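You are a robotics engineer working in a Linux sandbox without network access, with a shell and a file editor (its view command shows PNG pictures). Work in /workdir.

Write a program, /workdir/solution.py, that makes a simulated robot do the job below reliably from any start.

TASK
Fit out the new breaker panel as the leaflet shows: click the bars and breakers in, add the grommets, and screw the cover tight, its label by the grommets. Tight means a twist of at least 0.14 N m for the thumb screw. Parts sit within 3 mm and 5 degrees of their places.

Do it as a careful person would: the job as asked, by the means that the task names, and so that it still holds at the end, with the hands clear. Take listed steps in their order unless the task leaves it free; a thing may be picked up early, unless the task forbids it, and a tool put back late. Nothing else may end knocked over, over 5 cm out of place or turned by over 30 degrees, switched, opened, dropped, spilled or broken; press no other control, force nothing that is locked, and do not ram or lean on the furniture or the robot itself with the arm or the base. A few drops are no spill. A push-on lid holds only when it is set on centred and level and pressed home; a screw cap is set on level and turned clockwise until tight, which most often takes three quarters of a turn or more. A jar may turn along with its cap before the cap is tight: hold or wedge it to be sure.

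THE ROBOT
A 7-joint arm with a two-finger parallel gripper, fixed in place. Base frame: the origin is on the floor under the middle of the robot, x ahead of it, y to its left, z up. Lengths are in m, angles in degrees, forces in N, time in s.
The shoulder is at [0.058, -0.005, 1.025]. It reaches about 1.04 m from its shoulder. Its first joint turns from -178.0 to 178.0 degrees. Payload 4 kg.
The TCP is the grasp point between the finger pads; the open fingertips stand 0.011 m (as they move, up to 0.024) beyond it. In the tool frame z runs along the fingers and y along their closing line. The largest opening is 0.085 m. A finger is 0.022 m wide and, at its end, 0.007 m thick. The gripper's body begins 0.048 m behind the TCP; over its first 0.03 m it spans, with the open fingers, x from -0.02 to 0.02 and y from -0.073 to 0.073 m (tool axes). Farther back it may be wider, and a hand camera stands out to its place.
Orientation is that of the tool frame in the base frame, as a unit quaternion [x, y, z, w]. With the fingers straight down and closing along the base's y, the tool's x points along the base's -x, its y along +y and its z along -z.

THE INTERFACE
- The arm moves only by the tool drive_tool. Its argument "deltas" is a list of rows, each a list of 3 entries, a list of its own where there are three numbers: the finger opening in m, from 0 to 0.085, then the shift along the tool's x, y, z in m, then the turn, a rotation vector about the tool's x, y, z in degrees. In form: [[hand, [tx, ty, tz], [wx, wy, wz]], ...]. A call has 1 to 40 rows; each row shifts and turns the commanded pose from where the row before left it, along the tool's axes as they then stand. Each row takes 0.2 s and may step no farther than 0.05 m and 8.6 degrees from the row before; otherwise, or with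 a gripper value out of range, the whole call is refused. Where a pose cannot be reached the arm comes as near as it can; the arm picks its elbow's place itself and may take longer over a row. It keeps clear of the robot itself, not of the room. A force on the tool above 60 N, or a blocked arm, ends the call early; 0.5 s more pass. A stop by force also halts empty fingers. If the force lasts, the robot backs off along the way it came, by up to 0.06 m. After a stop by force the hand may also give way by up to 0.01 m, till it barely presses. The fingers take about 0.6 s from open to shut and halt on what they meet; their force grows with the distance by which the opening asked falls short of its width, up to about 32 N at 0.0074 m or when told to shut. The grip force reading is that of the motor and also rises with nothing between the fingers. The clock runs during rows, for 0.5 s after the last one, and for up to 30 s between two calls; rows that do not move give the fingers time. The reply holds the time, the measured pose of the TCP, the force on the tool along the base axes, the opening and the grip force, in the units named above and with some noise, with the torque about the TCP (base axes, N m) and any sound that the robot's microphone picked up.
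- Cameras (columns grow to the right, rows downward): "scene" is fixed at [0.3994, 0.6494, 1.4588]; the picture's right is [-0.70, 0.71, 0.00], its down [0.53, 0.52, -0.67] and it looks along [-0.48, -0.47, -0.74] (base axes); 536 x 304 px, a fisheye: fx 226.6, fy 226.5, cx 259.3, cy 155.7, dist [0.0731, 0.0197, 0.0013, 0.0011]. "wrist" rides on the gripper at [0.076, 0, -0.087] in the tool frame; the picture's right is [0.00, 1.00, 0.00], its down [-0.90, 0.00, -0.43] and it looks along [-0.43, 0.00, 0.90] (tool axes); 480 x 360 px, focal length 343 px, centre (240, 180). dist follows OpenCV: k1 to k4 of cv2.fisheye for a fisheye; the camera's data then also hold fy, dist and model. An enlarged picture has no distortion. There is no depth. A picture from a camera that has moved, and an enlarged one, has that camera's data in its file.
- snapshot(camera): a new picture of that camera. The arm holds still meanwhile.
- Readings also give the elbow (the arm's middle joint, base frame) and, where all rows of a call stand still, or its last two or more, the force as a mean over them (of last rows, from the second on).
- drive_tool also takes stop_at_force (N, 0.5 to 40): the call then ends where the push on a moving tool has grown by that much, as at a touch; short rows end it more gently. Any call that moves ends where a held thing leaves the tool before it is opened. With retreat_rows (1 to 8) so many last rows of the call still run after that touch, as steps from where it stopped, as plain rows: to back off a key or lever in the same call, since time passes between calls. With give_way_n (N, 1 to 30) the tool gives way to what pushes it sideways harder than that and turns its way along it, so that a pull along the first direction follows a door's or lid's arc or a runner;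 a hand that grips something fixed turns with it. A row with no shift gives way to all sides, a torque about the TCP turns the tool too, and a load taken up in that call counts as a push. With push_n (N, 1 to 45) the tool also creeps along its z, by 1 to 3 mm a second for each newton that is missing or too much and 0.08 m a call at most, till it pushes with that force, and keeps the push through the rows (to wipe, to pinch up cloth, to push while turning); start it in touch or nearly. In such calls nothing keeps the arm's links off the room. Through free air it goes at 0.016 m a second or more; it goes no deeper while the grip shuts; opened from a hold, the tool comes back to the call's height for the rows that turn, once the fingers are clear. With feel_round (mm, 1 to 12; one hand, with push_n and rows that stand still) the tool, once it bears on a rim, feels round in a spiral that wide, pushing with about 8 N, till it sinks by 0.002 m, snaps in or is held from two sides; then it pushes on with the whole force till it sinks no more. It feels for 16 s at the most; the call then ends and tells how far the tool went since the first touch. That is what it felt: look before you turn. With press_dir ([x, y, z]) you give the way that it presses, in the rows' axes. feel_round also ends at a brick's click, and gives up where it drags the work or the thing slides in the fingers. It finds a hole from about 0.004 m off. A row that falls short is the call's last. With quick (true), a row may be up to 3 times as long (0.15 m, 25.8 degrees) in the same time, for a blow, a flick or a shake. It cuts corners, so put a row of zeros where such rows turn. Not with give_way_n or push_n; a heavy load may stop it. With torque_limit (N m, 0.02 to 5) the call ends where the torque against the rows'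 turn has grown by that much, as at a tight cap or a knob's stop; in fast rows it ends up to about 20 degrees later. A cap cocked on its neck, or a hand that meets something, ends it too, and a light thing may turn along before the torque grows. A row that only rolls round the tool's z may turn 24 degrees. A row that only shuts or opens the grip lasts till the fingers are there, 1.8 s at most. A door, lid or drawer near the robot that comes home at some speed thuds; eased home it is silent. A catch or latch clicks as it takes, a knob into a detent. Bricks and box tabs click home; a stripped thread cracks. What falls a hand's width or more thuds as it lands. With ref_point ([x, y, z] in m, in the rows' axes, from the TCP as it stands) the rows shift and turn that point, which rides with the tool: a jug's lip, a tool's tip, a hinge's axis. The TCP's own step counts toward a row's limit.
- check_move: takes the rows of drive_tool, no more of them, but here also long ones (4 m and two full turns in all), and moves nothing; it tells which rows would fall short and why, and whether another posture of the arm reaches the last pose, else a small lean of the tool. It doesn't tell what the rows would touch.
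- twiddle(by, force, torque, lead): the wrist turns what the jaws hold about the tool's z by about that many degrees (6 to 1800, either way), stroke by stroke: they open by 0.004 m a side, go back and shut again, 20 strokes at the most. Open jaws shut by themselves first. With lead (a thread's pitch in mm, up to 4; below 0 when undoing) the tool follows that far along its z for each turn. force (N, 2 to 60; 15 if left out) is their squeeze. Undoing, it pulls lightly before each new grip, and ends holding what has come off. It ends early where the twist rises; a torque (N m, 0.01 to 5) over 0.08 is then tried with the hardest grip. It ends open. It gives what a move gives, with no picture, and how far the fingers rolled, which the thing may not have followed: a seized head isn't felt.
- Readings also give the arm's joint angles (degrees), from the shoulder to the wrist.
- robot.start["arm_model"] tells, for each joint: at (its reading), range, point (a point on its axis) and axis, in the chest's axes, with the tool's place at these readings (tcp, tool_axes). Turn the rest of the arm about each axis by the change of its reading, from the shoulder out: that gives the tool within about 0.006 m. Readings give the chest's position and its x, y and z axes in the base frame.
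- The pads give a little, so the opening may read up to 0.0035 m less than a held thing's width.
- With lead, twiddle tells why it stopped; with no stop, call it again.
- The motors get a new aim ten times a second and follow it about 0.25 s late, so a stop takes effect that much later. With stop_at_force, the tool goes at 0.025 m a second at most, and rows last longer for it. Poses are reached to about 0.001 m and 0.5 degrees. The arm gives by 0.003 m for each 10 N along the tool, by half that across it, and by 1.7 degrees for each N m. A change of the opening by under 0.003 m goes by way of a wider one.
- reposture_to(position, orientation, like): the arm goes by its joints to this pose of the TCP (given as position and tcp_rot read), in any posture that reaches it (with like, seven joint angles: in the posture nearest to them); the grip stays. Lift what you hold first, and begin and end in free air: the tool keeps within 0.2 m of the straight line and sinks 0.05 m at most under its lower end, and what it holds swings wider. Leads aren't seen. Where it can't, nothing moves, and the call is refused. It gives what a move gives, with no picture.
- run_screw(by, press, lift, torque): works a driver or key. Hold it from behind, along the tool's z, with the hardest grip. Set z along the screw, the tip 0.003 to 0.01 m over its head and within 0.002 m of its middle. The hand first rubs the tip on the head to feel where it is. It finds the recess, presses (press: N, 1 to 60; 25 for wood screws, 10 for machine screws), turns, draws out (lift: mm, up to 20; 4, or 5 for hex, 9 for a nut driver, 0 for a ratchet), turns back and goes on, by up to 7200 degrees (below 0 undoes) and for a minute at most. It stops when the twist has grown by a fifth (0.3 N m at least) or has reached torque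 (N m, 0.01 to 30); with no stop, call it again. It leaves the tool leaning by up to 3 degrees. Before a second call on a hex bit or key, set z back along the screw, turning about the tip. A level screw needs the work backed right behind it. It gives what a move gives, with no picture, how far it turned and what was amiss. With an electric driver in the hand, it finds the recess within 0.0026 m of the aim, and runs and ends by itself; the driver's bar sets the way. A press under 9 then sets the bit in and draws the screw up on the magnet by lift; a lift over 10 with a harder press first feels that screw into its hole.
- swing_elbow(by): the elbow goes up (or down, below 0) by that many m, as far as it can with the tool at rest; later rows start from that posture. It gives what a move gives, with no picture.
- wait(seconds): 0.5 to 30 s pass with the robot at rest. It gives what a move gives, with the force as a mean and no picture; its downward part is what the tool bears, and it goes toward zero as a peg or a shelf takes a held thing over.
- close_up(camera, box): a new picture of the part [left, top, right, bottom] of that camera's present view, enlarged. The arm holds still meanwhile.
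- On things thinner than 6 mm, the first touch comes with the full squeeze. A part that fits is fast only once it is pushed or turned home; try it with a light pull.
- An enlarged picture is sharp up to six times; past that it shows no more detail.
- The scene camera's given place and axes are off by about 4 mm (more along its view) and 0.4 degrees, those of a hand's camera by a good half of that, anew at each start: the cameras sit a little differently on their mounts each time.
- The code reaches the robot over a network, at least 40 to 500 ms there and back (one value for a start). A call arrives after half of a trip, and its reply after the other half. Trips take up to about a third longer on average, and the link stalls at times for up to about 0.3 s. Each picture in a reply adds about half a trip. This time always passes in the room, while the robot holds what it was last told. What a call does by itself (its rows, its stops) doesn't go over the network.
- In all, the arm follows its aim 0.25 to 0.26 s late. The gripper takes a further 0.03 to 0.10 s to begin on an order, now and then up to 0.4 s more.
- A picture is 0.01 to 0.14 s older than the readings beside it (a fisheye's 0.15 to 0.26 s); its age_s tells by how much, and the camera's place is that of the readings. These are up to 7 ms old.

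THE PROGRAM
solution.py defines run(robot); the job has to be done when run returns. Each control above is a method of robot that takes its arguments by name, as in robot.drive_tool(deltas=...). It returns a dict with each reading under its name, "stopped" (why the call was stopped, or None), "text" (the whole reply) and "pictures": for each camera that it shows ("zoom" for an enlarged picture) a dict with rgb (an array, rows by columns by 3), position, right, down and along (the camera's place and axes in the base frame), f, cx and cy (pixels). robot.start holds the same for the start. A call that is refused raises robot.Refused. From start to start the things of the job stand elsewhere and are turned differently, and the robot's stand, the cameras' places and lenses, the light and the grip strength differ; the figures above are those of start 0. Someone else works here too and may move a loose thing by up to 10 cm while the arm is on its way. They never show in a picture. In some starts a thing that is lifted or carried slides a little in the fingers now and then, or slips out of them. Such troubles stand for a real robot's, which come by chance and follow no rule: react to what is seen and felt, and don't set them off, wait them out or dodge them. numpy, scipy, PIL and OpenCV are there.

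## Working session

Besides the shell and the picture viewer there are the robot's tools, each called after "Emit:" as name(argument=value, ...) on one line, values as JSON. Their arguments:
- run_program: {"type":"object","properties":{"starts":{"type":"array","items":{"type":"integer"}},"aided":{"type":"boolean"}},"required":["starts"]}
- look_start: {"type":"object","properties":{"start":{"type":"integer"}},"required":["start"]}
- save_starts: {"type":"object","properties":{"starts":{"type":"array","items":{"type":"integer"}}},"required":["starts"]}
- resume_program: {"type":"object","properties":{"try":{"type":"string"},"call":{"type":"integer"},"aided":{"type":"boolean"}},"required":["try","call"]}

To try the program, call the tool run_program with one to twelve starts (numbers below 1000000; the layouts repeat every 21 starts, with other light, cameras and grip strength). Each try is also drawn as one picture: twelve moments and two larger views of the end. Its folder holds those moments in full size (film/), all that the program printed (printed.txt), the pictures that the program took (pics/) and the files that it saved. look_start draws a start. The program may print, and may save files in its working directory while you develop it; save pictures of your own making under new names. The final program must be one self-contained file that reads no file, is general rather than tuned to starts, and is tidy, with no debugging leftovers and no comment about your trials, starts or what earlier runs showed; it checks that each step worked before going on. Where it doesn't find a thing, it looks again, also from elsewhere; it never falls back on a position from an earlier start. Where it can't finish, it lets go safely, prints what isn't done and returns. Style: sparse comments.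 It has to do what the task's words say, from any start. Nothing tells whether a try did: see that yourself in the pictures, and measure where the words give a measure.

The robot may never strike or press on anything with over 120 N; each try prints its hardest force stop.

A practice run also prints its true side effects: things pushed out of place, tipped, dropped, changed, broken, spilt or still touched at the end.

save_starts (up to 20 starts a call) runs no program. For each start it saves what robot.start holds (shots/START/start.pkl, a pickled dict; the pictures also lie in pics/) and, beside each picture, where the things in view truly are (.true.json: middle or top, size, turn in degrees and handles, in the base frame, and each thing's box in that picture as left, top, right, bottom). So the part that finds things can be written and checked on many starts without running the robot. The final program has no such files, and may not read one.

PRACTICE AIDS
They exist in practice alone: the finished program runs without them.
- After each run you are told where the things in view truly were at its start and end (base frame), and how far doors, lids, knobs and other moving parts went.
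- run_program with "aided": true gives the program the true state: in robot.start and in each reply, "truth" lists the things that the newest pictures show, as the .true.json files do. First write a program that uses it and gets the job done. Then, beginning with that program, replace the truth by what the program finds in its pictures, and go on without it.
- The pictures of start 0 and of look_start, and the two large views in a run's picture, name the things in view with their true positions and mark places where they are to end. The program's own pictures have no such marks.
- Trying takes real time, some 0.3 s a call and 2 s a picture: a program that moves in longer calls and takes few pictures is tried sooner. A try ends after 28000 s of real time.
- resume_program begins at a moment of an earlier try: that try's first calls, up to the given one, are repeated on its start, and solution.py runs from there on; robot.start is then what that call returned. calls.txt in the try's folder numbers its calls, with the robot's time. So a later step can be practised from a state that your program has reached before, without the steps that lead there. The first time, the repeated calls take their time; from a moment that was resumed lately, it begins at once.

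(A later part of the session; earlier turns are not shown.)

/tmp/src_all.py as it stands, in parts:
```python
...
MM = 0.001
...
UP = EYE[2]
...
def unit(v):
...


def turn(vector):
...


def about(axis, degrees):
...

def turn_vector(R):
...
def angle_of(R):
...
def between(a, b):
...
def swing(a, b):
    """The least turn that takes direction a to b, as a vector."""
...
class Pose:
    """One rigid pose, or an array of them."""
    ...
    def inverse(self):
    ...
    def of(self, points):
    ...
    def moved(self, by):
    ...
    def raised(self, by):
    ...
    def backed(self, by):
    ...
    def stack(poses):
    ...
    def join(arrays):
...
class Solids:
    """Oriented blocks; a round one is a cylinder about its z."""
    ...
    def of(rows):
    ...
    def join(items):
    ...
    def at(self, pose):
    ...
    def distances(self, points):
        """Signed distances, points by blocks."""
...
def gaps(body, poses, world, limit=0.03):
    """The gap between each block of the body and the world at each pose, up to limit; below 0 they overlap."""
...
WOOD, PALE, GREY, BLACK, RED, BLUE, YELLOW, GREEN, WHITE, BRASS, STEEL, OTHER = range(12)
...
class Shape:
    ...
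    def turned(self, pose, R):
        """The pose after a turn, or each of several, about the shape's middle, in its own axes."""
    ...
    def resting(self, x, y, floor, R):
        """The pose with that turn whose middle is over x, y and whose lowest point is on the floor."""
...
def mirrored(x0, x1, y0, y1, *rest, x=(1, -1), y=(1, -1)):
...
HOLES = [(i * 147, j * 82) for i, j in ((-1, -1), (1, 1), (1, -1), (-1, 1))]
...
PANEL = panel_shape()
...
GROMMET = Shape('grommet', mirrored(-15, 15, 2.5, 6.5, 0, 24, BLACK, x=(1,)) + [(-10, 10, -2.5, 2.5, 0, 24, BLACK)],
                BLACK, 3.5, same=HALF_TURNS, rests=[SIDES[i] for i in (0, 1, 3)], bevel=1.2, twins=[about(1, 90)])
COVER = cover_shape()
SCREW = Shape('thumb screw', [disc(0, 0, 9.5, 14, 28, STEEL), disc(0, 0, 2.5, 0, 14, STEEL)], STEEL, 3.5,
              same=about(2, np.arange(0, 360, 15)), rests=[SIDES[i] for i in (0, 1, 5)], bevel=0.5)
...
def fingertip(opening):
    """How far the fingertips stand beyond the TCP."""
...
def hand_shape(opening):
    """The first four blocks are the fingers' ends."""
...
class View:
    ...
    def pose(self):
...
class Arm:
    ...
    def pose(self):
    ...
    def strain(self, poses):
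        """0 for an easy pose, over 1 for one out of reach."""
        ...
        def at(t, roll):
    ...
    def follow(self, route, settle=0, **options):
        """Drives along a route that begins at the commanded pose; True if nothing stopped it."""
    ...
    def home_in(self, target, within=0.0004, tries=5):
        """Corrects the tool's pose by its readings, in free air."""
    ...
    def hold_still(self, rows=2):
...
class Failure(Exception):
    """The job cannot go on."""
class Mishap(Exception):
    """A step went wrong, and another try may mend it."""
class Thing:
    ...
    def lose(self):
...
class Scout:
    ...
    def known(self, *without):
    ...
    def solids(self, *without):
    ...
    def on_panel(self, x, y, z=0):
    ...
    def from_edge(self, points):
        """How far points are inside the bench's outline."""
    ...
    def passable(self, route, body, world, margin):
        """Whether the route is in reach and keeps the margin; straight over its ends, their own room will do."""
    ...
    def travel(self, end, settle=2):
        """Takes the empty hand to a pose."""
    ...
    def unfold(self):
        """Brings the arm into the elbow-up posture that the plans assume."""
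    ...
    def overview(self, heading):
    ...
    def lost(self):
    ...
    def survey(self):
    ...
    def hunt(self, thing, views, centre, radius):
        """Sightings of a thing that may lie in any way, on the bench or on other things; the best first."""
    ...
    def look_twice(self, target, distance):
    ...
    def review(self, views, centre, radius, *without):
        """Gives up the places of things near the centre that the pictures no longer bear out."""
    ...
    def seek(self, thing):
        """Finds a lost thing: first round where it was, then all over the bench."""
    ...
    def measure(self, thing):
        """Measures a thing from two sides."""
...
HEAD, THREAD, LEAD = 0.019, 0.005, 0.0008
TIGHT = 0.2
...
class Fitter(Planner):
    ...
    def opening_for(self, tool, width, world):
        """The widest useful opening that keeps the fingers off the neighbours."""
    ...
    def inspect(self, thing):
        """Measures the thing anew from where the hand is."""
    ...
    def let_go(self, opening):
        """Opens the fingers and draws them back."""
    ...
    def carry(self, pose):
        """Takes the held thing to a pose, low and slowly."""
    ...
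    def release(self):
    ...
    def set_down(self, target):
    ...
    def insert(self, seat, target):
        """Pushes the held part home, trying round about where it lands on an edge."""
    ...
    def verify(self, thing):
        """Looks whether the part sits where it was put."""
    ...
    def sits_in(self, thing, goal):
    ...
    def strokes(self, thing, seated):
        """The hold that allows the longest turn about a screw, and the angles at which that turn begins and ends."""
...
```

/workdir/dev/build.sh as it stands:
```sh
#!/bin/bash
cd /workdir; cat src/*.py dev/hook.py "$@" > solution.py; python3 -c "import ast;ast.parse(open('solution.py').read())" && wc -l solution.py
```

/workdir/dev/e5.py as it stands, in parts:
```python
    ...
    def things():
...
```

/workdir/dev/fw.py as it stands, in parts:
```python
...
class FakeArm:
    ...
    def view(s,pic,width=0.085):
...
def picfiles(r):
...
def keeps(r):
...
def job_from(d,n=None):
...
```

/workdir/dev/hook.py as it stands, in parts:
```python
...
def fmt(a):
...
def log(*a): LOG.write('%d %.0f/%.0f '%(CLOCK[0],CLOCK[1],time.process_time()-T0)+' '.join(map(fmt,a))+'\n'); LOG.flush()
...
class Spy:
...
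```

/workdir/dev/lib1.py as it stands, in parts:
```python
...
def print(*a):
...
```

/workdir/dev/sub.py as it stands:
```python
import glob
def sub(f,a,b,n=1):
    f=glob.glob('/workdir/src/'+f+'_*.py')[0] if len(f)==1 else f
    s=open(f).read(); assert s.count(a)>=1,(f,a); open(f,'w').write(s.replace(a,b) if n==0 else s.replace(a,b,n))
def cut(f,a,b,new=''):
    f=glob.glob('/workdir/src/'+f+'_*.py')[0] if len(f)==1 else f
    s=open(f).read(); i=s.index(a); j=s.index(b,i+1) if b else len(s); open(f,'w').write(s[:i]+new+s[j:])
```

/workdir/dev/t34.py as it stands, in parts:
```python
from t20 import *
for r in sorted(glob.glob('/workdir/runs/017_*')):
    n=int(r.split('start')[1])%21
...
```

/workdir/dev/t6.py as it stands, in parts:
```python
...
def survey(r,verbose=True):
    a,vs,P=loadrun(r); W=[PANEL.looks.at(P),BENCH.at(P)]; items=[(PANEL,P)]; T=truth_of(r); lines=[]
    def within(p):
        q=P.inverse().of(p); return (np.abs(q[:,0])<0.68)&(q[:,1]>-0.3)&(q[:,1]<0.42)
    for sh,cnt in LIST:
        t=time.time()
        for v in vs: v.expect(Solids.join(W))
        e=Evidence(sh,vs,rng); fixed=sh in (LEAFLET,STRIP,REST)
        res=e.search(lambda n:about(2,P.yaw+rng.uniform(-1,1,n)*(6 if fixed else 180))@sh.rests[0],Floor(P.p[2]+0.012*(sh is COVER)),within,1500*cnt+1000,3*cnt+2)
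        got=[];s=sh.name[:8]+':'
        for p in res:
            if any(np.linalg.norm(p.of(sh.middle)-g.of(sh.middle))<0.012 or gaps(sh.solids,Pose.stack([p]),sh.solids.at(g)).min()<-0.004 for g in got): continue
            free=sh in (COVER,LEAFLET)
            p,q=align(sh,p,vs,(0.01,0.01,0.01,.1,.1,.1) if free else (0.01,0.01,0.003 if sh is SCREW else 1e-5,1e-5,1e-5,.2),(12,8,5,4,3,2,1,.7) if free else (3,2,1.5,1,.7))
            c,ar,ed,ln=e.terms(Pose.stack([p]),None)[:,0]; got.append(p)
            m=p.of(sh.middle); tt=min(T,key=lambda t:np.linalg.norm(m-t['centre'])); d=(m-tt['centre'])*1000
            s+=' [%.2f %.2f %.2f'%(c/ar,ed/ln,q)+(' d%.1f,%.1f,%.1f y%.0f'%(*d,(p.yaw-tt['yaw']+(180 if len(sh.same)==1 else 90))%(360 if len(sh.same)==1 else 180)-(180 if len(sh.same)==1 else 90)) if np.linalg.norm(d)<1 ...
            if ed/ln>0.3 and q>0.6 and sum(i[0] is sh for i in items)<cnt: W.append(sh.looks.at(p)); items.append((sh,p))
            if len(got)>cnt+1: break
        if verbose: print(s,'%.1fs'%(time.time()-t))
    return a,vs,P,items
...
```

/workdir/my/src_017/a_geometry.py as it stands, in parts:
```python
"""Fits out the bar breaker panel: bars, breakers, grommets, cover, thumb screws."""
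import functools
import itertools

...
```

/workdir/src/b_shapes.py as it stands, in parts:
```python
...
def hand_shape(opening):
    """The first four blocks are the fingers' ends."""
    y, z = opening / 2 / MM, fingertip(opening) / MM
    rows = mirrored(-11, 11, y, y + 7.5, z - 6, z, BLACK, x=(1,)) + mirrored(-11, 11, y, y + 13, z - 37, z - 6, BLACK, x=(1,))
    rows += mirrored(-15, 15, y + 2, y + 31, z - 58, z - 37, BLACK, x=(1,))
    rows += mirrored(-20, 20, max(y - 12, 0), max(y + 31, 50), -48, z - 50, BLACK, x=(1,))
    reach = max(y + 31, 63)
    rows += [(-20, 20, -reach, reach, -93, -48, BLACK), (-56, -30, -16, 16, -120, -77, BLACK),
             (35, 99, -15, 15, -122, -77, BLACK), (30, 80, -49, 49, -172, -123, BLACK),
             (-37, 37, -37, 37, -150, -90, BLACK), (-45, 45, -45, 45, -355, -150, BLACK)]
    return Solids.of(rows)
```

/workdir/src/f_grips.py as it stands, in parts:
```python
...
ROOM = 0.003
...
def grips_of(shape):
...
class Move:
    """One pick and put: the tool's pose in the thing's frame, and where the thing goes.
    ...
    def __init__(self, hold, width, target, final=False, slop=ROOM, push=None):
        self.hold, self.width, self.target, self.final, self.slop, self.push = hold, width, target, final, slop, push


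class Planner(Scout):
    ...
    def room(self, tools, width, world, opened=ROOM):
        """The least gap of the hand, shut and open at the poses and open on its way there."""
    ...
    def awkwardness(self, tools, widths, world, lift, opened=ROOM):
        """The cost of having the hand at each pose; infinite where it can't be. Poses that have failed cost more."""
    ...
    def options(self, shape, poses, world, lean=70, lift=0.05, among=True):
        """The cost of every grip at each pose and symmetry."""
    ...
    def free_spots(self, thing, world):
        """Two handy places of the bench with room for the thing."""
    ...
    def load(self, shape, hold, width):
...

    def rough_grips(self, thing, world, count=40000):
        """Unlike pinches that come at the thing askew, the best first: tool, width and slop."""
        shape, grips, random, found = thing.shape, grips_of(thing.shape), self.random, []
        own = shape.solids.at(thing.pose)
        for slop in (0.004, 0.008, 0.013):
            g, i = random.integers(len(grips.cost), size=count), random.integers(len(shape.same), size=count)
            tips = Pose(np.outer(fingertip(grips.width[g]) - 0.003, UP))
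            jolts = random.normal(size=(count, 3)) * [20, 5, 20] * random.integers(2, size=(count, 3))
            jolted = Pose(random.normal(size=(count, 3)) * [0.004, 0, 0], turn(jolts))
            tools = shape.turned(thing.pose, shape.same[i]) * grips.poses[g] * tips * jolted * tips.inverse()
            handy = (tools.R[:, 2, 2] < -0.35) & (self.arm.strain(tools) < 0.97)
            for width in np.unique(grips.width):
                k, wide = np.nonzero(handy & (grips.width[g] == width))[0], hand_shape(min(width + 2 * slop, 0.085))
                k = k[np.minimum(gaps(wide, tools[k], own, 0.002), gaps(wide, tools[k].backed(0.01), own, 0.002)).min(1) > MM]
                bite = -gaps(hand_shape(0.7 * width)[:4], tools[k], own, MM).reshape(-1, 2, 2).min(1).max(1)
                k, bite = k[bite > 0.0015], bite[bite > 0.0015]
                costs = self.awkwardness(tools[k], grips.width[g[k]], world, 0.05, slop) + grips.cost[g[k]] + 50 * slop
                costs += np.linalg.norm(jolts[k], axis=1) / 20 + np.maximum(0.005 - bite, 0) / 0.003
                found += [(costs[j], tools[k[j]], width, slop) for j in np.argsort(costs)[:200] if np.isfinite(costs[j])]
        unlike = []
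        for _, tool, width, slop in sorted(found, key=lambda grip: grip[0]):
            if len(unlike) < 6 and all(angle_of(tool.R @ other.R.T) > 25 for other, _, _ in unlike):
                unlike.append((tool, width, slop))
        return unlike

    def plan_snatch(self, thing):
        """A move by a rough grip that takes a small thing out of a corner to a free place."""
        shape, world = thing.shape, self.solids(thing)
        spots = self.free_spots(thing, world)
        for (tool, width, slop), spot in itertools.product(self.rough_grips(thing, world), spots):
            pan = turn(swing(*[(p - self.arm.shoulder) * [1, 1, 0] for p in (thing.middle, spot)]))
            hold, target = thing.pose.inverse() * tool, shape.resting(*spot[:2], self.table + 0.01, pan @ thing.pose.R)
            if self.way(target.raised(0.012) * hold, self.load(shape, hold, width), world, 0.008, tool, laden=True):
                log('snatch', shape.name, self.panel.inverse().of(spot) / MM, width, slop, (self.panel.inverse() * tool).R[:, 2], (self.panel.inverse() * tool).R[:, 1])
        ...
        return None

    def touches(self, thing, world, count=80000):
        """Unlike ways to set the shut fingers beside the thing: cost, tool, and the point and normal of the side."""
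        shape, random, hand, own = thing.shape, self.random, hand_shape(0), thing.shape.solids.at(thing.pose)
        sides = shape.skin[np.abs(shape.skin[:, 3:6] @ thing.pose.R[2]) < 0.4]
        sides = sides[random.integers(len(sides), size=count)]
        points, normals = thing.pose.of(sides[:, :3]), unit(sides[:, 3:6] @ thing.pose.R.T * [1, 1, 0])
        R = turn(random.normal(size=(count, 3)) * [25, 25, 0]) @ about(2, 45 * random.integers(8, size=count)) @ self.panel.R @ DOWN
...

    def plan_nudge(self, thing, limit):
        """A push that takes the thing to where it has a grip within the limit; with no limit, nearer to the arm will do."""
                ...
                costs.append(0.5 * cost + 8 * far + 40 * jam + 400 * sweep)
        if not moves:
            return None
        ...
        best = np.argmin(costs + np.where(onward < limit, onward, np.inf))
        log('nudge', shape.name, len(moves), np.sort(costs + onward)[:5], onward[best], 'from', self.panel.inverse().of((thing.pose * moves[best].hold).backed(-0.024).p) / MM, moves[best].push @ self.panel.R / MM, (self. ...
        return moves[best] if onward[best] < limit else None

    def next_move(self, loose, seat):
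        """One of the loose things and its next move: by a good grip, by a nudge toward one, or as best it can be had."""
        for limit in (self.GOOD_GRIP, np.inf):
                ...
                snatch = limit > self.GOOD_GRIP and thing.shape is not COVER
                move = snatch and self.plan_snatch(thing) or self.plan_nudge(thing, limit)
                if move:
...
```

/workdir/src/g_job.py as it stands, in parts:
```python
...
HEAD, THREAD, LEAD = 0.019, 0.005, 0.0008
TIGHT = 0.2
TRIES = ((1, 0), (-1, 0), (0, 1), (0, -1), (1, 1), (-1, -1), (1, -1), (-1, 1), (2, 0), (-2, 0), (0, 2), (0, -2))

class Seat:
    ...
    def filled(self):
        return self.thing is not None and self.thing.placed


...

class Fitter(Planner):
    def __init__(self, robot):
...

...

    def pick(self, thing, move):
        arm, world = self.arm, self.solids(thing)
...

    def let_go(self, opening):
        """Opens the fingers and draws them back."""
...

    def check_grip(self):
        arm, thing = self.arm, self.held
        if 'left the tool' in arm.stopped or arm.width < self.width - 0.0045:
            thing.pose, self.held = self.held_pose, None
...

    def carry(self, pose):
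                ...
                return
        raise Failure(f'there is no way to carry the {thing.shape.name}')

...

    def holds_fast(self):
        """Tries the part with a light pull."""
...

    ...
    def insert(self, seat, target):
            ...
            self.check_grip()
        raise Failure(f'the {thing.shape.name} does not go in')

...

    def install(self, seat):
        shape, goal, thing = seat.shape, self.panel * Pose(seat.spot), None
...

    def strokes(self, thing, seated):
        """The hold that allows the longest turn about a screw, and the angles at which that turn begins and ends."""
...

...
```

```bash
cd /workdir/dev; python3 - <<'E'
from sub import *
sub('b',"""    rows += mirrored(-15, 15, y + 2, y + 31, z - 58, z - 37, BLACK, x=(1,))
""","""    rows += mirrored(-15, 15, y + 2, y + 31, z - 58, z - 42, BLACK, x=(1,))
""")
sub('b',"mirrored(-11, 11, y, y + 13, z - 37, z - 6, BLACK, x=(1,))","mirrored(-11, 11, y, y + 13, z - 42, z - 6, BLACK, x=(1,))")
sub('f',"""    The fingers come down with slop on each side. With a push they stay shut and shove the thing by that much.\"\"\"""","""    The fingers come down with slop on each side. With a push, the thing is not lifted but slid by that much.\"\"\"""")
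cut('f',"    def rough_grips(self, thing, world, count=40000):","    def plan_snatch",'''    def rough_grips(self, thing, world, count=25000):
        """Unlike pinches that come at the thing askew, the best first: cost, tool, width and slop."""
        shape, grips, random, found = thing.shape, grips_of(thing.shape), self.random, []
        own, frames = shape.solids.at(thing.pose), thing.pose.R[2] @ shape.same
        seeds = np.argwhere((frames @ grips.poses.R[..., 2].T < -0.5) & (np.abs(frames @ grips.poses.R[..., 1].T) < 0.7))
        for slop in (0.004, 0.008, 0.013) * bool(len(seeds)):
            i, g = random.choice(seeds, count).T
            tips = Pose(np.outer(fingertip(grips.width[g]) - 0.003, UP))
            jolts = random.normal(size=(count, 3)) * [22, 0, 22] * (random.random((count, 3)) < 0.55)
            jolted = Pose(random.normal(size=(count, 3)) * [0.005, 0.001, 0], turn(jolts))
            tools = shape.turned(thing.pose, shape.same[i]) * grips.poses[g] * tips * jolted * tips.inverse()
            handy = self.arm.strain(tools) < 0.97
            for width in np.unique(grips.width):
                k, wide = np.nonzero(handy & (grips.width[g] == width))[0], hand_shape(min(width + 2 * slop, 0.085))
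                k = k[gaps(wide[:6], tools[k], world, 0.002).min(1) > 0]
                k = k[np.minimum(gaps(wide, tools[k], own, 0.002), gaps(wide, tools[k].backed(0.01), own, 0.002)).min(1) > MM]
                bite = -gaps(hand_shape(0.5 * width)[:4], tools[k], own, MM).reshape(-1, 2, 2).min(1).max(1)
                k, bite = k[bite > 0.0015], bite[bite > 0.0015]
                costs = self.awkwardness(tools[k], grips.width[g[k]], world, 0.05, slop) + grips.cost[g[k]] + 50 * slop
                costs += np.linalg.norm(jolts[k], axis=1) / 20 + np.maximum(0.004 - bite, 0) / 0.002
                found += [(costs[j], tools[k[j]], width, slop) for j in np.argsort(costs)[:200] if np.isfinite(costs[j])]
        unlike = []
        for grip in sorted(found, key=lambda grip: grip[0]):
            if len(unlike) < 5 and all(angle_of(grip[1].R @ other[1].R.T) > 25 for other in unlike):
                unlike.append(grip)
        return unlike

''')
sub('f',"for (tool, width, slop), spot in itertools.product(self.rough_grips(thing, world), spots):","for (_, tool, width, slop), spot in itertools.product(self.rough_grips(thing, world), spots):")
sub('f',"""        sides = shape.skin[np.abs(shape.skin[:, 3:6] @ thing.pose.R[2]) < 0.4]
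        sides = sides[random.integers(len(sides), size=count)]
""","""        solid = shape.solids.distances(shape.skin[:, :3]).min(1) < 1e-4
        sides = random.choice(shape.skin[solid & (np.abs(shape.skin[:, 3:6] @ thing.pose.R[2]) < 0.7)], count)
""")
cut('f',"    def plan_nudge(self, thing, limit):","        if not moves:",'''    def slides(self, thing, world):
        """Drags by a rough grip and pushes with shut fingers: cost, move, and the poses that the thing goes through."""
        shape, steps, back = thing.shape, np.linspace(0, 1, 7), thing.pose.inverse()
        for (cost, tool, width, slop), heading in itertools.product(self.rough_grips(thing, world), range(0, 360, 45)):
            for push in np.outer((0.03, 0.06), about(2, heading)[:, 0]):
                way = Pose(np.outer(steps, push), about(2, 0 * steps)) * thing.pose
                yield 0.3 * cost, Move(back * tool, width, way[-1], slop=slop, push=push), way
        inertia = 0.8 * np.sum((thing.pose.of(shape.skin[:, :3]) - thing.middle)[:, :2] ** 2, 1).mean()
        for cost, tool, point, normal in self.touches(thing, world):
            for push in np.outer((0.022, 0.038, 0.058, 0.083), -normal):
                lever = point - thing.middle
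                yaw = np.degrees(np.cross(lever, push)[2] / (inertia + lever[:2] @ lever[:2]))
                way = Pose(point + np.outer(steps, push), about(2, steps * yaw)) * Pose(-point) * thing.pose
                if abs(yaw) < 40:
                    yield 1 + 0.5 * cost + abs(yaw) / 50, Move(back * tool, 0, way[-1], slop=0, push=push), way

    def plan_slide(self, thing, limit):
        """A slide that takes the thing to where it has a grip within the limit; with no limit, nearer to the arm will do."""
        shape, world, box = thing.shape, self.solids(thing), PANEL.solids.at(self.panel)
        others = Solids.join([other.shape.solids.at(other.pose) for other in self.known(thing)])
        moves, costs = [], []
        for cost, move, way in self.slides(thing, world):
            far, tool = np.linalg.norm(move.push), thing.pose * move.hold
            jam, sweep = [max(-gaps(shape.solids, way.raised(0.003), solids, MM).min(), 0) for solids in (box, others)]
            hand, route = hand_shape(min(move.width + 2 * move.slop, 0.085)), self.arm.route([tool.moved(move.push)], tool, 0.005)
            if jam < 0.002 + 0.3 * far * (move.width == 0) and self.from_edge(move.target.of(shape.middle)) > 0.04 \\
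                    and self.passable(route, hand, world, 0.0008):
                moves.append(move)
                costs.append(cost + 8 * far + 100 * jam + 400 * sweep)
''')
sub('f',"log('nudge', shape.name, len(moves),","log('slide', shape.name, len(moves), moves[best].width, moves[best].slop,")
sub('f',"self.plan_nudge(thing, limit)","self.plan_slide(thing, limit)")
sub('f',"by a good grip, by a nudge toward one,","by a good grip, by a slide toward one,")
E
(OMP_NUM_THREADS=1 python3 t20.py 7,12,13,9,10 [1]; OMP_NUM_THREADS=1 python3 t20.py 8,13,17 [12,13,14] | grep -v "final") > /tmp/a 2>&1 & OMP_NUM_THREADS=1 python3 t20.py 14,1,19,0 [15] > /tmp/b 2>&1; wait; cat /tmp/a /tmp/b | grep -v "no way" | cut -c1-190 | head -70
```

```text
LAYOUT 7
slide ground bar 75 0.012 0.004 [1.1 1.1 1.1 1.3 1.3] 0.0911 from [-107.2 -130.2 11.9] [-21.2 -21.3 0.0] [-0.195 0.322 -0.926] to [-112.2 -155.2 6.6] 5.21e-15
move ground bar final cost 0.402 w 0.012 hold [0.0 0.0 28.8] [0.000 0.000 -1.000] lean 0.000115 0.000115
   9.9s
LAYOUT 12
slide ground bar 20 0.012 0.004 [2.1 2.1 2.7 3.3 5.6] 0.0911 from [-111.5 -126.6 8.6] [-42.4 -42.4 0.0] [-0.074 0.397 -0.915] to [-107.4 -160.7 6.6] 1.27e-15
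move ground bar final cost 0.37 w 0.012 hold [0.0 0.0 28.8] [0.000 0.000 -1.000] lean 0.000115 0.000115
LAYOUT 13
slide ground bar 25 0.012 0.008 [1.9 1.9 2.0 2.9 3.0] 0.0911 from [-165.4 -117.6 5.7] [-42.4 -42.4 0.0] [0.259 -0.002 -0.966] to [-145.5 -161.5 6.6] 9.15e-15
move ground bar final cost 0.425 w 0.012 hold [0.0 0.0 28.8] [0.000 0.000 -1.000] lean 0.000115 0.000115
   8.9s
LAYOUT 9
slide ground bar 25 0.012 0.004 [2.1 2.1 3.0 5.9 10.5] 0.0911 from [-129.0 -125.2 8.6] [-0.1 -60.0 0.0] [-0.064 0.399 -0.915] to [-82.3 -178.1 6.6] 1.59e-14
move ground bar final cost 0.374 w 0.012 hold [0.0 0.0 28.8] [0.000 0.000 -1.000] lean 0.000115 0.000115
LAYOUT 10
slide ground bar 59 0.012 0.004 [1.5 1.8 1.8 1.8 1.9] 0.224 from [-118.9 -126.8 11.1] [0.0 -30.0 0.0] [-0.233 0.373 -0.898] to [-105.5 -158.2 6.6] 4.08e-16
move ground bar final cost 0.49 w 0.012 hold [0.0 0.0 28.8] [0.000 0.000 -1.000] lean 0.000115 0.000115
LAYOUT 8
slide grommet 56 0.03 0.004 [0.9 1.0 1.0 1.0 1.0] 0.3 from [73.3 -113.4 8.3] [0.0 -30.0 0.0] [-0.131 0.483 -0.866] to [72.1 -135.7 11.6] 1.17e-14
move grommet [-250.0 -100.0 -0.4] cost 3.95 w 0.03 hold [0.0 0.0 32.6] [0.000 0.000 -1.000] lean 0.000115 0.000115
   17.6s
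LAYOUT 13
slide grommet 50 0.013 0.004 [0.622 0.652 0.708 0.738 0.862] 0.0859 from [193.7 -91.8 8.4] [30.0 -0.0 0.0] [0.017 0.057 -0.998] to [205.8 -86.6 11.6] -6.12e-16
   10.1s
LAYOUT 17
move grommet [-75.0 -175.0 -0.4] cost 3.72 w 0.03 hold [0.0 0.0 32.6] [0.000 0.000 -1.000] lean 0.000115 0.000115
move grommet [-75.0 -175.0 -0.4] cost 4.13 w 0.03 hold [0.0 -5.2 31.6] [0.000 0.259 -0.966] lean 15 15
slide grommet 43 0.03 0.013 [1.6 1.7 1.9 1.9 3.0] 0.456 from [201.7 -45.6 10.3] [-0.1 -60.0 0.0] [0.054 0.222 -0.974] to [191.8 -103.7 11.6] -1.72e-16
LAYOUT 14
slide cover 20 0 0 [4.5 5.6 6.2 6.9 10.6] 1.7 from [265.7 16.6 12.3] [-6.0 -57.7 0.0] [0.458 0.446 -0.769] to [328.6 -30.2 25.4] 15.3
move cover [-400.0 -25.0 7.6] cost 7.17 w 0.008 hold [-31.9 52.0 28.4] [0.793 0.000 -0.609] lean 52.1 52.5
move cover final cost 1.04 w 0.008 hold [-7.4 52.0 32.0] [0.383 0.000 -0.924] lean 22.5 22.5
LAYOUT 1
slide cover 63 0 0 [4.9 10.2 10.3 10.4 10.6] 2.39 from [317.5 11.2 14.5] [-45.2 -69.6 0.0] [0.512 0.404 -0.758] to [339.1 -70.5 24.4] 21.8
move cover [-400.0 50.0 7.6] cost 7.58 w 0.008 hold [-26.4 52.0 29.2] [0.866 0.000 -0.500] lean 57.8 60
move cover final cost 0.658 w 0.008 hold [-2.2 52.0 31.1] [0.131 0.000 -0.991] lean 7.5 7.5
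LAYOUT 19
slide cover 120 0 0 [3.0 5.2 5.5 7.0 7.3] 1.28 from [364.6 -157.2 17.3] [-57.5 7.7 0.0] [0.406 0.309 -0.860] to [340.5 -86.2 30.8] -15.2
move cover [-400.0 -25.0 7.6] cost 6.69 w 0.008 hold [24.6 52.0 28.2] [-0.866 0.000 -0.500] lean 59.9 60
move cover final cost 0.844 w 0.008 hold [-4.8 52.0 31.8] [0.259 0.000 -0.966] lean 15 15
LAYOUT 0
move cover [-400.0 -25.0 7.6] cost 10.5 w 0.045 hold [137.5 -3.5 17.7] [0.000 0.707 -0.707] lean 44.9 45
move cover final cost 0.897 w 0.008 hold [-7.4 52.0 32.0] [0.383 0.000 -0.924] lean 22.5 22.5
```

```bash
cd /workdir/dev; python3 - <<'E'
from sub import *
sub('f',"""        self.hold, self.width, self.target, self.final, self.slop, self.push = hold, width, target, final, slop, push
""","""        self.hold, self.width, self.target, self.final, self.slop, self.push = hold, width, target, final, slop, push
        self.rough = slop != ROOM
""")
cut('f',"    def plan_snatch(self, thing):","    def touches(",'''    def havens(self, thing, world):
        """Poses just over free places, in which the thing faces the arm as it does now."""
        for spot in self.free_spots(thing, world):
            pan = turn(swing(*[(p - self.arm.shoulder) * [1, 1, 0] for p in (thing.middle, spot)]))
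            yield thing.shape.resting(*spot[:2], self.table + 0.01, pan @ thing.pose.R)

    def plan_snatch(self, thing):
        """A move by a rough grip that lifts a small thing out of a corner."""
        world = self.solids(thing)
        for (_, tool, width, slop), target in itertools.product(self.rough_grips(thing, world), self.havens(thing, world)):
            hold = thing.pose.inverse() * tool
            if self.way(target.raised(0.012) * hold, self.load(thing.shape, hold, width), world, 0.008, tool, laden=True):
                log('snatch', thing.shape.name, self.panel.inverse().of(target.p) / MM, width, slop, (self.panel.inverse() * tool).R[:, 2], (self.panel.inverse() * tool).R[:, 1])
                return Move(hold, width, target, slop=slop)
        return None

''')
sub('g',"TIGHT = 0.2\n","TIGHT, HARD = 0.145, 0.24\n")
sub('g',"class Fitter(Planner):",'''class Crank:
    """The arc on which the tool goes round a screw, clockwise from begin to end (degrees)."""

    def __init__(self, arm, seated, hold, begin, end):
        self.arm, self.seated, self.hold, self.begin, self.end = arm, seated, hold, begin, end
        self.start = seated * Pose(R=about(2, begin)) * hold
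        self.pace = 18 if np.linalg.norm(hold.p[:2]) < MM and hold.R[2, 2] < -0.999 else 8.2

    @property
    def angle(self):
        return self.begin + 20 - (self.begin + 20 - (self.seated.inverse() * self.arm.pose * self.hold.inverse()).yaw) % 360

    def swivel(self, to, pace, sink=0, **options):
        angles = np.linspace(self.angle, to, int(abs(to - self.angle) / pace) + 2)
        arc = self.seated * Pose(np.outer(np.linspace(0, sink, len(angles)), -UP), about(2, angles)) * self.hold
        self.arm.follow(Pose.join([Pose.stack([self.arm.pose]), arc[1:]]), quick=pace > 8.5, **options)

    def twist(self, by, pace, torque):
        """Turns on by that much or to the arc's end; True if the screw withstands the torque."""
        to = max(self.angle - by, self.end)
        self.swivel(to, pace, 0.0003 + (self.angle - to) / 360 * LEAD, torque_limit=torque)
        return 'torque' in self.arm.stopped

    def go_back(self):
        self.swivel(self.begin, self.pace, settle=1)
        if np.linalg.norm(self.arm.pose.p - self.start.p) > 0.0015 or angle_of(self.arm.pose.R @ self.start.R.T) > 3:
            self.arm.home_in(self.start, 0.001, 2)


class Fitter(Planner):''')
cut('g',"    def pick(self, thing, move):","    def let_go(",'''    def approach(self, thing, move):
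        """Brings the fingers round the thing, or beside it; gives their opening."""
        arm, world = self.arm, self.solids(thing)

        def opening():
            if move.rough:
                return min(move.width + 2 * move.slop, 0.085)
            return self.opening_for(thing.pose * move.hold, move.width, world)

        arm.opening = opening()
        reached = self.travel((thing.pose * move.hold).backed(0.055))
        if reached:
            self.inspect(thing)
            tool = thing.pose * move.hold
            if self.room(Pose.stack([tool]), move.width, world, move.slop)[0] < -0.002:
                raise Mishap(f'the {thing.shape.name} needs another grip')
            arm.opening, arm.aim = opening(), arm.pose
            arm.move(tool.backed(0.04), settle=1)
            if arm.move(tool, step=0.01, stop_at_force=5) or np.linalg.norm(arm.pose.p - tool.p) < 0.003:
                arm.home_in(tool, 0.0008, 2)
                return arm.opening
            log(' blocked', (arm.pose.p - tool.p) / MM, arm.force, arm.stopped[:40])
            self.let_go(arm.opening)
        self.misses.append(thing.pose * move.hold)
        if reached:
            thing.lose()
        raise Mishap(f'the {thing.shape.name} was not reached')

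    def pick(self, thing, move):
        arm, opening = self.arm, self.approach(thing, move)
        tool = thing.pose * move.hold
        arm.grip(0 if move.rough else move.width - 0.011)
        arm.hold_still(1)
        log(' grip', arm.width / MM, (arm.pose.p - tool.p) / MM, arm.force)
        if not (arm.width > 0.004 if move.rough else -0.004 < arm.width - move.width < 0.0028):
            self.misses.append(tool)
            self.let_go(opening)
            thing.lose()
            raise Mishap(f'the {thing.shape.name} was missed')
        off = arm.pose.R.T @ (tool.p - arm.pose.p)
        twist = turn_vector(arm.pose.R.T @ tool.R)
        self.hold = move.hold * Pose(off * [1, 0, 1], about(1, twist[1])).inverse()
        self.held, self.width, thing.views = thing, max(move.width, arm.width * move.rough), []

    def slide(self, thing, move):
        """Drags or pushes the thing over what it lies on; it has to be looked for afterwards."""
        arm, opening = self.arm, self.approach(thing, move)
        self.misses.append(arm.pose)
        arm.grip(0)
        start = arm.pose
        arm.move(arm.aim.moved(move.push + UP * MM), step=0.005, stop_at_force=15)
        log(' slid', arm.width / MM, (arm.pose.p - start.p) @ self.panel.R / MM, arm.force, arm.stopped[:40])
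        thing.pose = thing.pose.moved((arm.pose.p - start.p) * [1, 1, 0])
        thing.lose()
        if not move.width:
            arm.move(arm.aim.moved(-0.003 * unit(move.push)))
        self.let_go(opening)

''')
sub('g',"if 'left the tool' in arm.stopped or arm.width < self.width - 0.0045:","if 'left the tool' in arm.stopped or arm.width < arm.opening + 0.003:")
sub('g',"""        raise Failure(f'there is no way to carry the {thing.shape.name}')""","""        raise Mishap(f'there is no way to carry the {thing.shape.name}')""")
sub('g',"""    def holds_fast(self):""",'''    def put_aside(self):
        """Sets down what is in the hand: on a free place, or else right where it is."""
        arm, thing = self.arm, self.held
        thing.pose = self.held_pose
        for target in list(self.havens(thing, self.solids(thing))):
            with contextlib.suppress(Mishap):
                if self.held:
                    self.set_down(target)
        if self.held:
            arm.move(arm.aim.raised(self.table - arm.aim.p[2]), step=0.005, stop_at_force=6)
            self.release()
        thing.lose()

    def holds_fast(self):''')
sub('a',"import functools\n","import contextlib\nimport functools\n")
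sub('g',"""        raise Failure(f'the {thing.shape.name} does not go in')""","""        self.misses.append(target * self.hold)
        raise Mishap(f'the {thing.shape.name} does not go in')""")
cut('g',"    def install(self, seat):","    def strokes(",'''    def advance(self, seat, loose):
        """Makes one move with one of the loose things."""
        thing, move = self.next_move(loose, seat)
        seat.thing = thing
        if move.push is not None:
            self.slide(thing, move)
            return
        self.pick(thing, move)
        if move.final:
            self.carry(move.target.moved(self.panel.R @ seat.hover))
            self.insert(seat, move.target)
            self.verify(thing)
        else:
            self.set_down(move.target)
            if move.rough:
                thing.lose()

    def install(self, seat):
        shape, goal = seat.shape, self.panel * Pose(seat.spot)
        for _ in range(16):
            try:
                while self.lost():
                    self.seek(self.lost()[0])
                loose = [thing for thing in self.things if thing.shape is shape and not thing.placed]
                loose.sort(key=lambda thing: (not self.sits_in(thing, goal), thing is not seat.thing,
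                                              np.linalg.norm(thing.middle - goal.p)))
                if shape in (GROMMET, SCREW) and self.sits_in(loose[0], goal):
                    seat.thing, loose[0].pose, loose[0].placed = loose[0], goal, True
                elif shape is COVER and not loose[0].views:
                    self.measure(loose[0])
                else:
                    self.advance(seat, loose)
            except Mishap as mishap:
                log('MISHAP', mishap)
                if self.held:
                    self.put_aside()
            if seat.filled:
                return
        raise Failure(f'the {shape.name} could not be fitted')

''')
sub('g',"""        return self.thing is not None and self.thing.placed
""","""        return self.thing is not None and self.thing.placed
""")
cut('g',"    def strokes(",None,'''    def crank(self, seat):
        """The hold and arc that allow the longest turn about a screw."""
        grips, seated = grips_of(SCREW), self.panel * Pose(seat.spot - UP * THREAD)
        costs = self.options(SCREW, seated * Pose(np.zeros((3, 3)), about(2, [0, 5, 10])), self.solids(seat.thing), 65, 0.01)
        easy = costs.transpose(1, 0, 2).reshape(72, -1) < grips.cost + 3
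        runs = np.zeros(easy.shape)
        for i in range(144):
            runs[i % 72] = (runs[(i - 1) % 72] + 1) * easy[i % 72]
        merit = 2 * np.log(np.clip(runs, 0.01, 50)) - 2 * grips.cost - 2 * grips.poses.R[:, 2, 2]
        merit -= 20 * np.linalg.norm(grips.poses.p[:, :2], axis=1)
        top, g = np.unravel_index(merit.argmax(), merit.shape)
        log(' strokes', runs[top, g] * 5 - 5, grips.poses.p[g] / MM, grips.poses.R[g, :, 2], grips.cost[g])
        if runs[top, g] < 4:
            raise Failure('a thumb screw is out of reach')
        return Crank(self.arm, seated, grips.poses[g], 5 * top, 5 * (top + 1 - min(runs[top, g], 51)))

    def take_crank(self, seat):
        """Brings the open fingers round a screw's head."""
        arm = self.arm
        for _ in range(4):
            if abs(arm.joints[2]) > 20:
                self.travel(self.overview(0))
                self.unfold()
            crank, arm.opening = self.crank(seat), HEAD + 0.009
            if self.travel(crank.start.backed(0.035)):
                if arm.move(crank.start, step=0.008, stop_at_force=6):
                    arm.home_in(crank.start, 0.0006, 3)
                    return crank
                self.let_go(arm.opening)
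            self.misses += [crank.start] * 2
        raise Failure('there is no way to a thumb screw')

    def tighten(self, seat):
        """Runs the screw down stroke by stroke till, freshly gripped, it withstands the twist that counts as tight."""
        arm, crank, turned = self.arm, self.take_crank(seat), 0
        opening, needed = arm.opening, 360 * THREAD / LEAD
        while turned < 2 * needed:
            arm.grip(0)
            if abs(arm.width - HEAD) > 0.004:
                break
            tight = turned > 0.75 * needed and crank.twist(20, 4, TIGHT)
            hard = crank.twist(30, 6, HARD) if tight else crank.twist(360, crank.pace, HARD)
            log('  stroke', int(turned), int(crank.begin - crank.angle), tight, hard, arm.width / MM, arm.force, arm.heard)
            if tight:
                seat.thing.pose, seat.thing.fast = crank.seated, True
                break
            turned += max(crank.begin - crank.angle, 40)
            arm.grip(opening)
            crank.go_back()
        self.let_go(opening)

    def fit_out(self):
        self.survey()
        for count, seat in enumerate(self.seats, 1):
            if seat.shape is COVER:
                self.review(self.look_twice(self.on_panel(0, -60, 60), 0.3), self.panel.p, 0.2)
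            for earlier in self.seats[:count]:
                if not earlier.filled:
                    self.install(earlier)
                if seat.shape is SCREW and earlier.shape is GROMMET:
                    earlier.thing.fast = True
            log('FILLED', count - 1)
        for seat in self.seats[-len(HOLES):]:
            self.tighten(seat)
        self.verify(self.seats[-len(HOLES) - 1].thing)

    def stand_clear(self):
        """Leaves the hand empty, open and above the work."""
        if self.held:
            self.put_aside()
        if self.panel is not None and self.travel(self.overview(0)):
            self.arm.grip(0.085)

    def undone(self):
        missing = [f'{seat.shape.name} not fitted' for seat in self.seats if not seat.filled]
        return missing + ['thumb screw not known to be tight' for seat in self.seats[-len(HOLES):]
                          if seat.filled and not seat.thing.fast]


def run(robot):
    fitter = Fitter(robot)
    for step in (fitter.fit_out, fitter.stand_clear):
        try:
            step()
        except (Failure, Mishap, robot.Refused) as trouble:
            print(f'Stopped: {trouble}.')
    undone = fitter.undone()
    print('Not done: ' + ', '.join(undone) + '.' if undone else 'The panel is fitted out and its cover is tight.')
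''')
E
cat > x6.py <<'E'
real_run=run
_tighten=Fitter.tighten
def tighten(s,seat):
    _tighten(s,seat)
    try:
        arm=s.arm; c=s.take_crank(seat); op=arm.opening; out=[]
        for lim in (0.12,0.14,0.16,0.18,0.20,0.23,0.26):
            if not out or c.angle-c.end<22:
                if out: arm.grip(op); c.go_back()
                arm.grip(0); F=arm.robot.last['grip_force']
            a=c.angle; t=c.twist(20,4,lim); out.append('%.2f:%s%.0f'%(lim,'T' if t else '-',a-c.angle))
            if not t: break
        log('EXP F',F,'tilt',between(c.hold.R[:,2],-UP),c.hold.p/MM,*out); s.let_go(op)
    except Exception: log(traceback.format_exc())
Fitter.tighten=tighten
def run(robot):
    try: real_run(Spy(robot))
    except Exception: log(traceback.format_exc()); print(traceback.format_exc())
E
./build.sh dev/x6.py; cd ..; python3 dev/undef.py; cd dev; cat > t39.py <<'E'
from t20 import *
# hunt for the cover from its two measuring views
for r in sorted(glob.glob('/workdir/runs/017_*')):
    K=[d for d in keeps(r) if d['kind']=='measure']
    pf=picfiles(r); calls=sorted(pf)
    for d in K[:1]:
        s=job_from(d); th=[t for t in s.things if t.shape is COVER][0]; true=Pose(*d['pose']); th.lose()
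        fa=FakeArm(); fa.mount=s.arm.mount; fa.tone=s.arm.tone
        vs=[fa.view(pf[c]) for c in calls[calls.index(d['call'])-1:][:2]]; fa.bias=s.arm.bias
        QUIET[0]=1; t=time.time(); f=s.hunt(th,vs,true.p+[0.02,0.02,0],0.2)
        print(r[-8:],'%.0fs'%(time.time()-t),[(fmt((q.pose.p-true.p)/MM),'%.1f'%angle_of(q.pose.R@true.R.T),'%.2f %.2f'%(q.fit,q.merit),q.sound) for q in f[:3]])
E
OMP_NUM_THREADS=1 python3 t39.py
```

```text
2067 solution.py
_start15 2s [('[0.009 -0.041 -0.041]', '0.0', '0.88 1.03', np.True_), ('[0.017 -0.033 -0.040]', '0.0', '0.88 1.03', np.True_), ('[-0.001 -0.097 -0.148]', '0.1', '0.88 1.03', np.True_)]
_start16 2s [('[-0.010 -0.025 0.012]', '0.0', '0.91 1.07', np.True_), ('[-0.008 -0.023 0.008]', '0.0', '0.91 1.07', np.True_), ('[0.012 -0.017 -0.011]', '0.0', '0.91 1.07', np.True_)]
_start18 2s [('[-0.028 -0.030 0.161]', '0.1', '0.86 1.00', np.True_), ('[-0.012 -0.023 0.066]', '0.1', '0.86 0.99', np.True_), ('[-0.042 0.008 0.051]', '0.0', '0.86 0.96', np.True_)]
_start20 2s [('[-0.010 0.015 0.037]', '0.0', '0.84 0.97', np.True_), ('[-0.015 0.017 0.045]', '0.0', '0.84 0.97', np.True_), ('[-0.000 0.013 0.041]', '0.0', '0.84 0.97', np.True_)]
7_start6 2s [('[0.015 -0.007 -0.083]', '0.0', '0.89 1.05', np.True_), ('[0.017 -0.003 -0.052]', '0.0', '0.89 1.05', np.True_), ('[0.018 -0.003 -0.050]', '0.0', '0.89 1.05', np.True_)]Traceback (most recent call last):
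  File "/workdir/dev/undef.py", line 8, in <module>
    tree=ast.parse(src); defs={n.name for n in ast.walk(tree) if isinstance(n,ast.FunctionDef)}|{n.attr for n in ast.walk(tree) if isinstance(n,ast.Attribute) and isinstance(n.ctx,ast.Store)}|{t.id for c in ast.walk(tree) if isinstance(c,ast.ClassDef) for n in c.body if isinstance(n,ast.Assign) for t in n.targets}
                                                                                                                                                                                                 ^^^^
AttributeError: 'Tuple' object has no attribute 'id'
```

```bash
cd /workdir; ls; ls dev src; cat dev/undef.py; cat dev/build.sh; wc -l src/*.py; cat dev/x6.py; cat dev/hook.py
```

```text
dev
my
pics
runs
shots
solution.py
src
start0
dev:
ba.py
build.sh
c1.py
c2.py
c3.py
e1.py
e2.py
e3.py
e4.py
e5.py
e6.py
fw.py
hook.py
lg.sh
lib0.py
lib1.py
mont.py
sub.py
t1.py
t10.py
t11.py
t12.py
t13.py
t14.py
t15.py
t16.py
t17.py
t18.py
t19.py
t2.py
t20.py
t21.py
t22.py
t23.py
t24.py
t25.py
t26.py
t27.py
t28.py
t29.py
t3.py
t30.py
t31.py
t32.py
t33.py
t34.py
t35.py
t36.py
t37.py
t38.py
t39.py
t4.py
t5.py
t6.py
t7.py
t8.py
t9.py
undef.py
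vis.py
x1.py
x2.py
x3.py
x4.py
x5.py
x6.py

src:
a_geometry.py
b_shapes.py
c_vision.py
d_arm.py
e_scene.py
f_grips.py
g_job.py
import ast,builtins,sys,symtable
src=open('/workdir/solution.py').read(); top=symtable.symtable(src,'s','exec'); G={s.get_name() for s in top.get_symbols() if s.is_assigned() or s.is_imported() or s.is_namespace()}
def walk(t):
    for s in t.get_symbols():
        if s.is_global() and s.is_referenced() and s.get_name() not in G and not hasattr(builtins,s.get_name()): print('UNDEF',t.get_name(),s.get_name())
    for c in t.get_children(): walk(c)
walk(top)
tree=ast.parse(src); defs={n.name for n in ast.walk(tree) if isinstance(n,ast.FunctionDef)}|{n.attr for n in ast.walk(tree) if isinstance(n,ast.Attribute) and isinstance(n.ctx,ast.Store)}|{t.id for c in ast.walk(tree) if isinstance(c,ast.ClassDef) for n in c.body if isinstance(n,ast.Assign) for t in n.targets}
for n in ast.walk(tree):
    if isinstance(n,ast.Attribute) and isinstance(n.value,ast.Name) and n.value.id in('self','arm','thing','seat','shape','move','seen') and n.attr not in defs: print('ATTR',n.lineno,n.value.id,n.attr)
used={n.attr for n in ast.walk(tree) if isinstance(n,ast.Attribute) and isinstance(n.ctx,ast.Load)}|{n.id for n in ast.walk(tree) if isinstance(n,ast.Name) and isinstance(n.ctx,ast.Load)}
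print('UNUSED',sorted(d for d in defs|G if d not in used and not d.startswith('__')))
#!/bin/bash
cd /workdir; cat src/*.py dev/hook.py "$@" > solution.py; python3 -c "import ast;ast.parse(open('solution.py').read())" && wc -l solution.py
   210 src/a_geometry.py
   187 src/b_shapes.py
   334 src/c_vision.py
   165 src/d_arm.py
   367 src/e_scene.py
   313 src/f_grips.py
   440 src/g_job.py
  2016 total
real_run=run
_tighten=Fitter.tighten
def tighten(s,seat):
    _tighten(s,seat)
    try:
        arm=s.arm; c=s.take_crank(seat); op=arm.opening; out=[]
        for lim in (0.12,0.14,0.16,0.18,0.20,0.23,0.26):
            if not out or c.angle-c.end<22:
                if out: arm.grip(op); c.go_back()
                arm.grip(0); F=arm.robot.last['grip_force']
            a=c.angle; t=c.twist(20,4,lim); out.append('%.2f:%s%.0f'%(lim,'T' if t else '-',a-c.angle))
            if not t: break
        log('EXP F',F,'tilt',between(c.hold.R[:,2],-UP),c.hold.p/MM,*out); s.let_go(op)
    except Exception: log(traceback.format_exc())
Fitter.tighten=tighten
def run(robot):
    try: real_run(Spy(robot))
    except Exception: log(traceback.format_exc()); print(traceback.format_exc())


import time, pickle, os, traceback
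np.set_printoptions(suppress=True, linewidth=250, precision=2)
LOG=open('log.txt','w'); CLOCK=[0,0.0]; T0=time.process_time()
def fmt(a):
    if isinstance(a,(float,np.floating)): return '%.3g'%a
    if isinstance(a,np.ndarray): return '['+' '.join('%.*f'%(1 if np.abs(a).max()>1.01 else 3,x) for x in a.ravel())+']'
    if isinstance(a,list): return '['+' '.join(map(fmt,a))+']'
    return str(a)
def log(*a): LOG.write('%d %.0f/%.0f '%(CLOCK[0],CLOCK[1],time.process_time()-T0)+' '.join(map(fmt,a))+'\n'); LOG.flush()
def state(s): return dict(panel=(s.panel.p,s.panel.R),table=s.table,mount=(s.arm.mount.p,s.arm.mount.R),tone=s.arm.tone,bias=s.arm.bias,lens=(s.arm.lens.p,s.arm.lens.R),width=s.arm.width,opening=s.arm.opening,
    arm=(s.arm.shoulder,s.arm.upper,s.arm.fore,s.arm.wrist),tool=(s.arm.reading.p,s.arm.reading.R),things=[(t.shape.name,None if t.pose is None else (t.pose.p,t.pose.R),t.placed) for t in s.things],call=CLOCK[0])
def keep(s,kind,view,shape,pose):
    with open('keep.pkl','ab') as f: pickle.dump(dict(state(s),kind=kind,shape=shape.name,pose=(pose.p,pose.R)),f)
def checkpoint(s,name):
    s.arm.hold_still(1); pickle.dump(state(s),open(f'state_{name}.pkl','wb')); log('CHECKPOINT',name)
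def restore(s,path):
    d=pickle.load(open(path,'rb')); a=s.arm
    s.panel,s.table,a.mount,a.tone,a.opening,s.surveyed=Pose(*d['panel']),d['table'],Pose(*d['mount']),d['tone'],d['opening'],True
    for t,(n,p,placed) in zip(sorted(s.things,key=lambda t:t.shape.name),sorted(d['things'],key=lambda t:t[0])): t.pose,t.placed=p and Pose(*p),placed
    CLOCK[0]=d['call']; a.bias=d.get('bias',EYE); a.aim=a.pose
def note(*a):
    with open('notes.pkl','ab') as f: pickle.dump((CLOCK[0],)+a,f)
class Spy:
    def __init__(s,robot,first=None):
        s.robot,s.start,s.Refused=robot,robot.start,robot.Refused
        if first: s.start={**pickle.load(open(first,'rb')),**{k:v for k,v in robot.start.items() if k!='pictures'}}
        else: pickle.dump(dict(robot.start),open('start.pkl','wb'))
    def __getattr__(s,name):
        def call(**k):
            CLOCK[0]+=1; r=getattr(s.robot,name)(**k); CLOCK[1]=r.get('t',CLOCK[1]); s.last=r; return r
        return call
```

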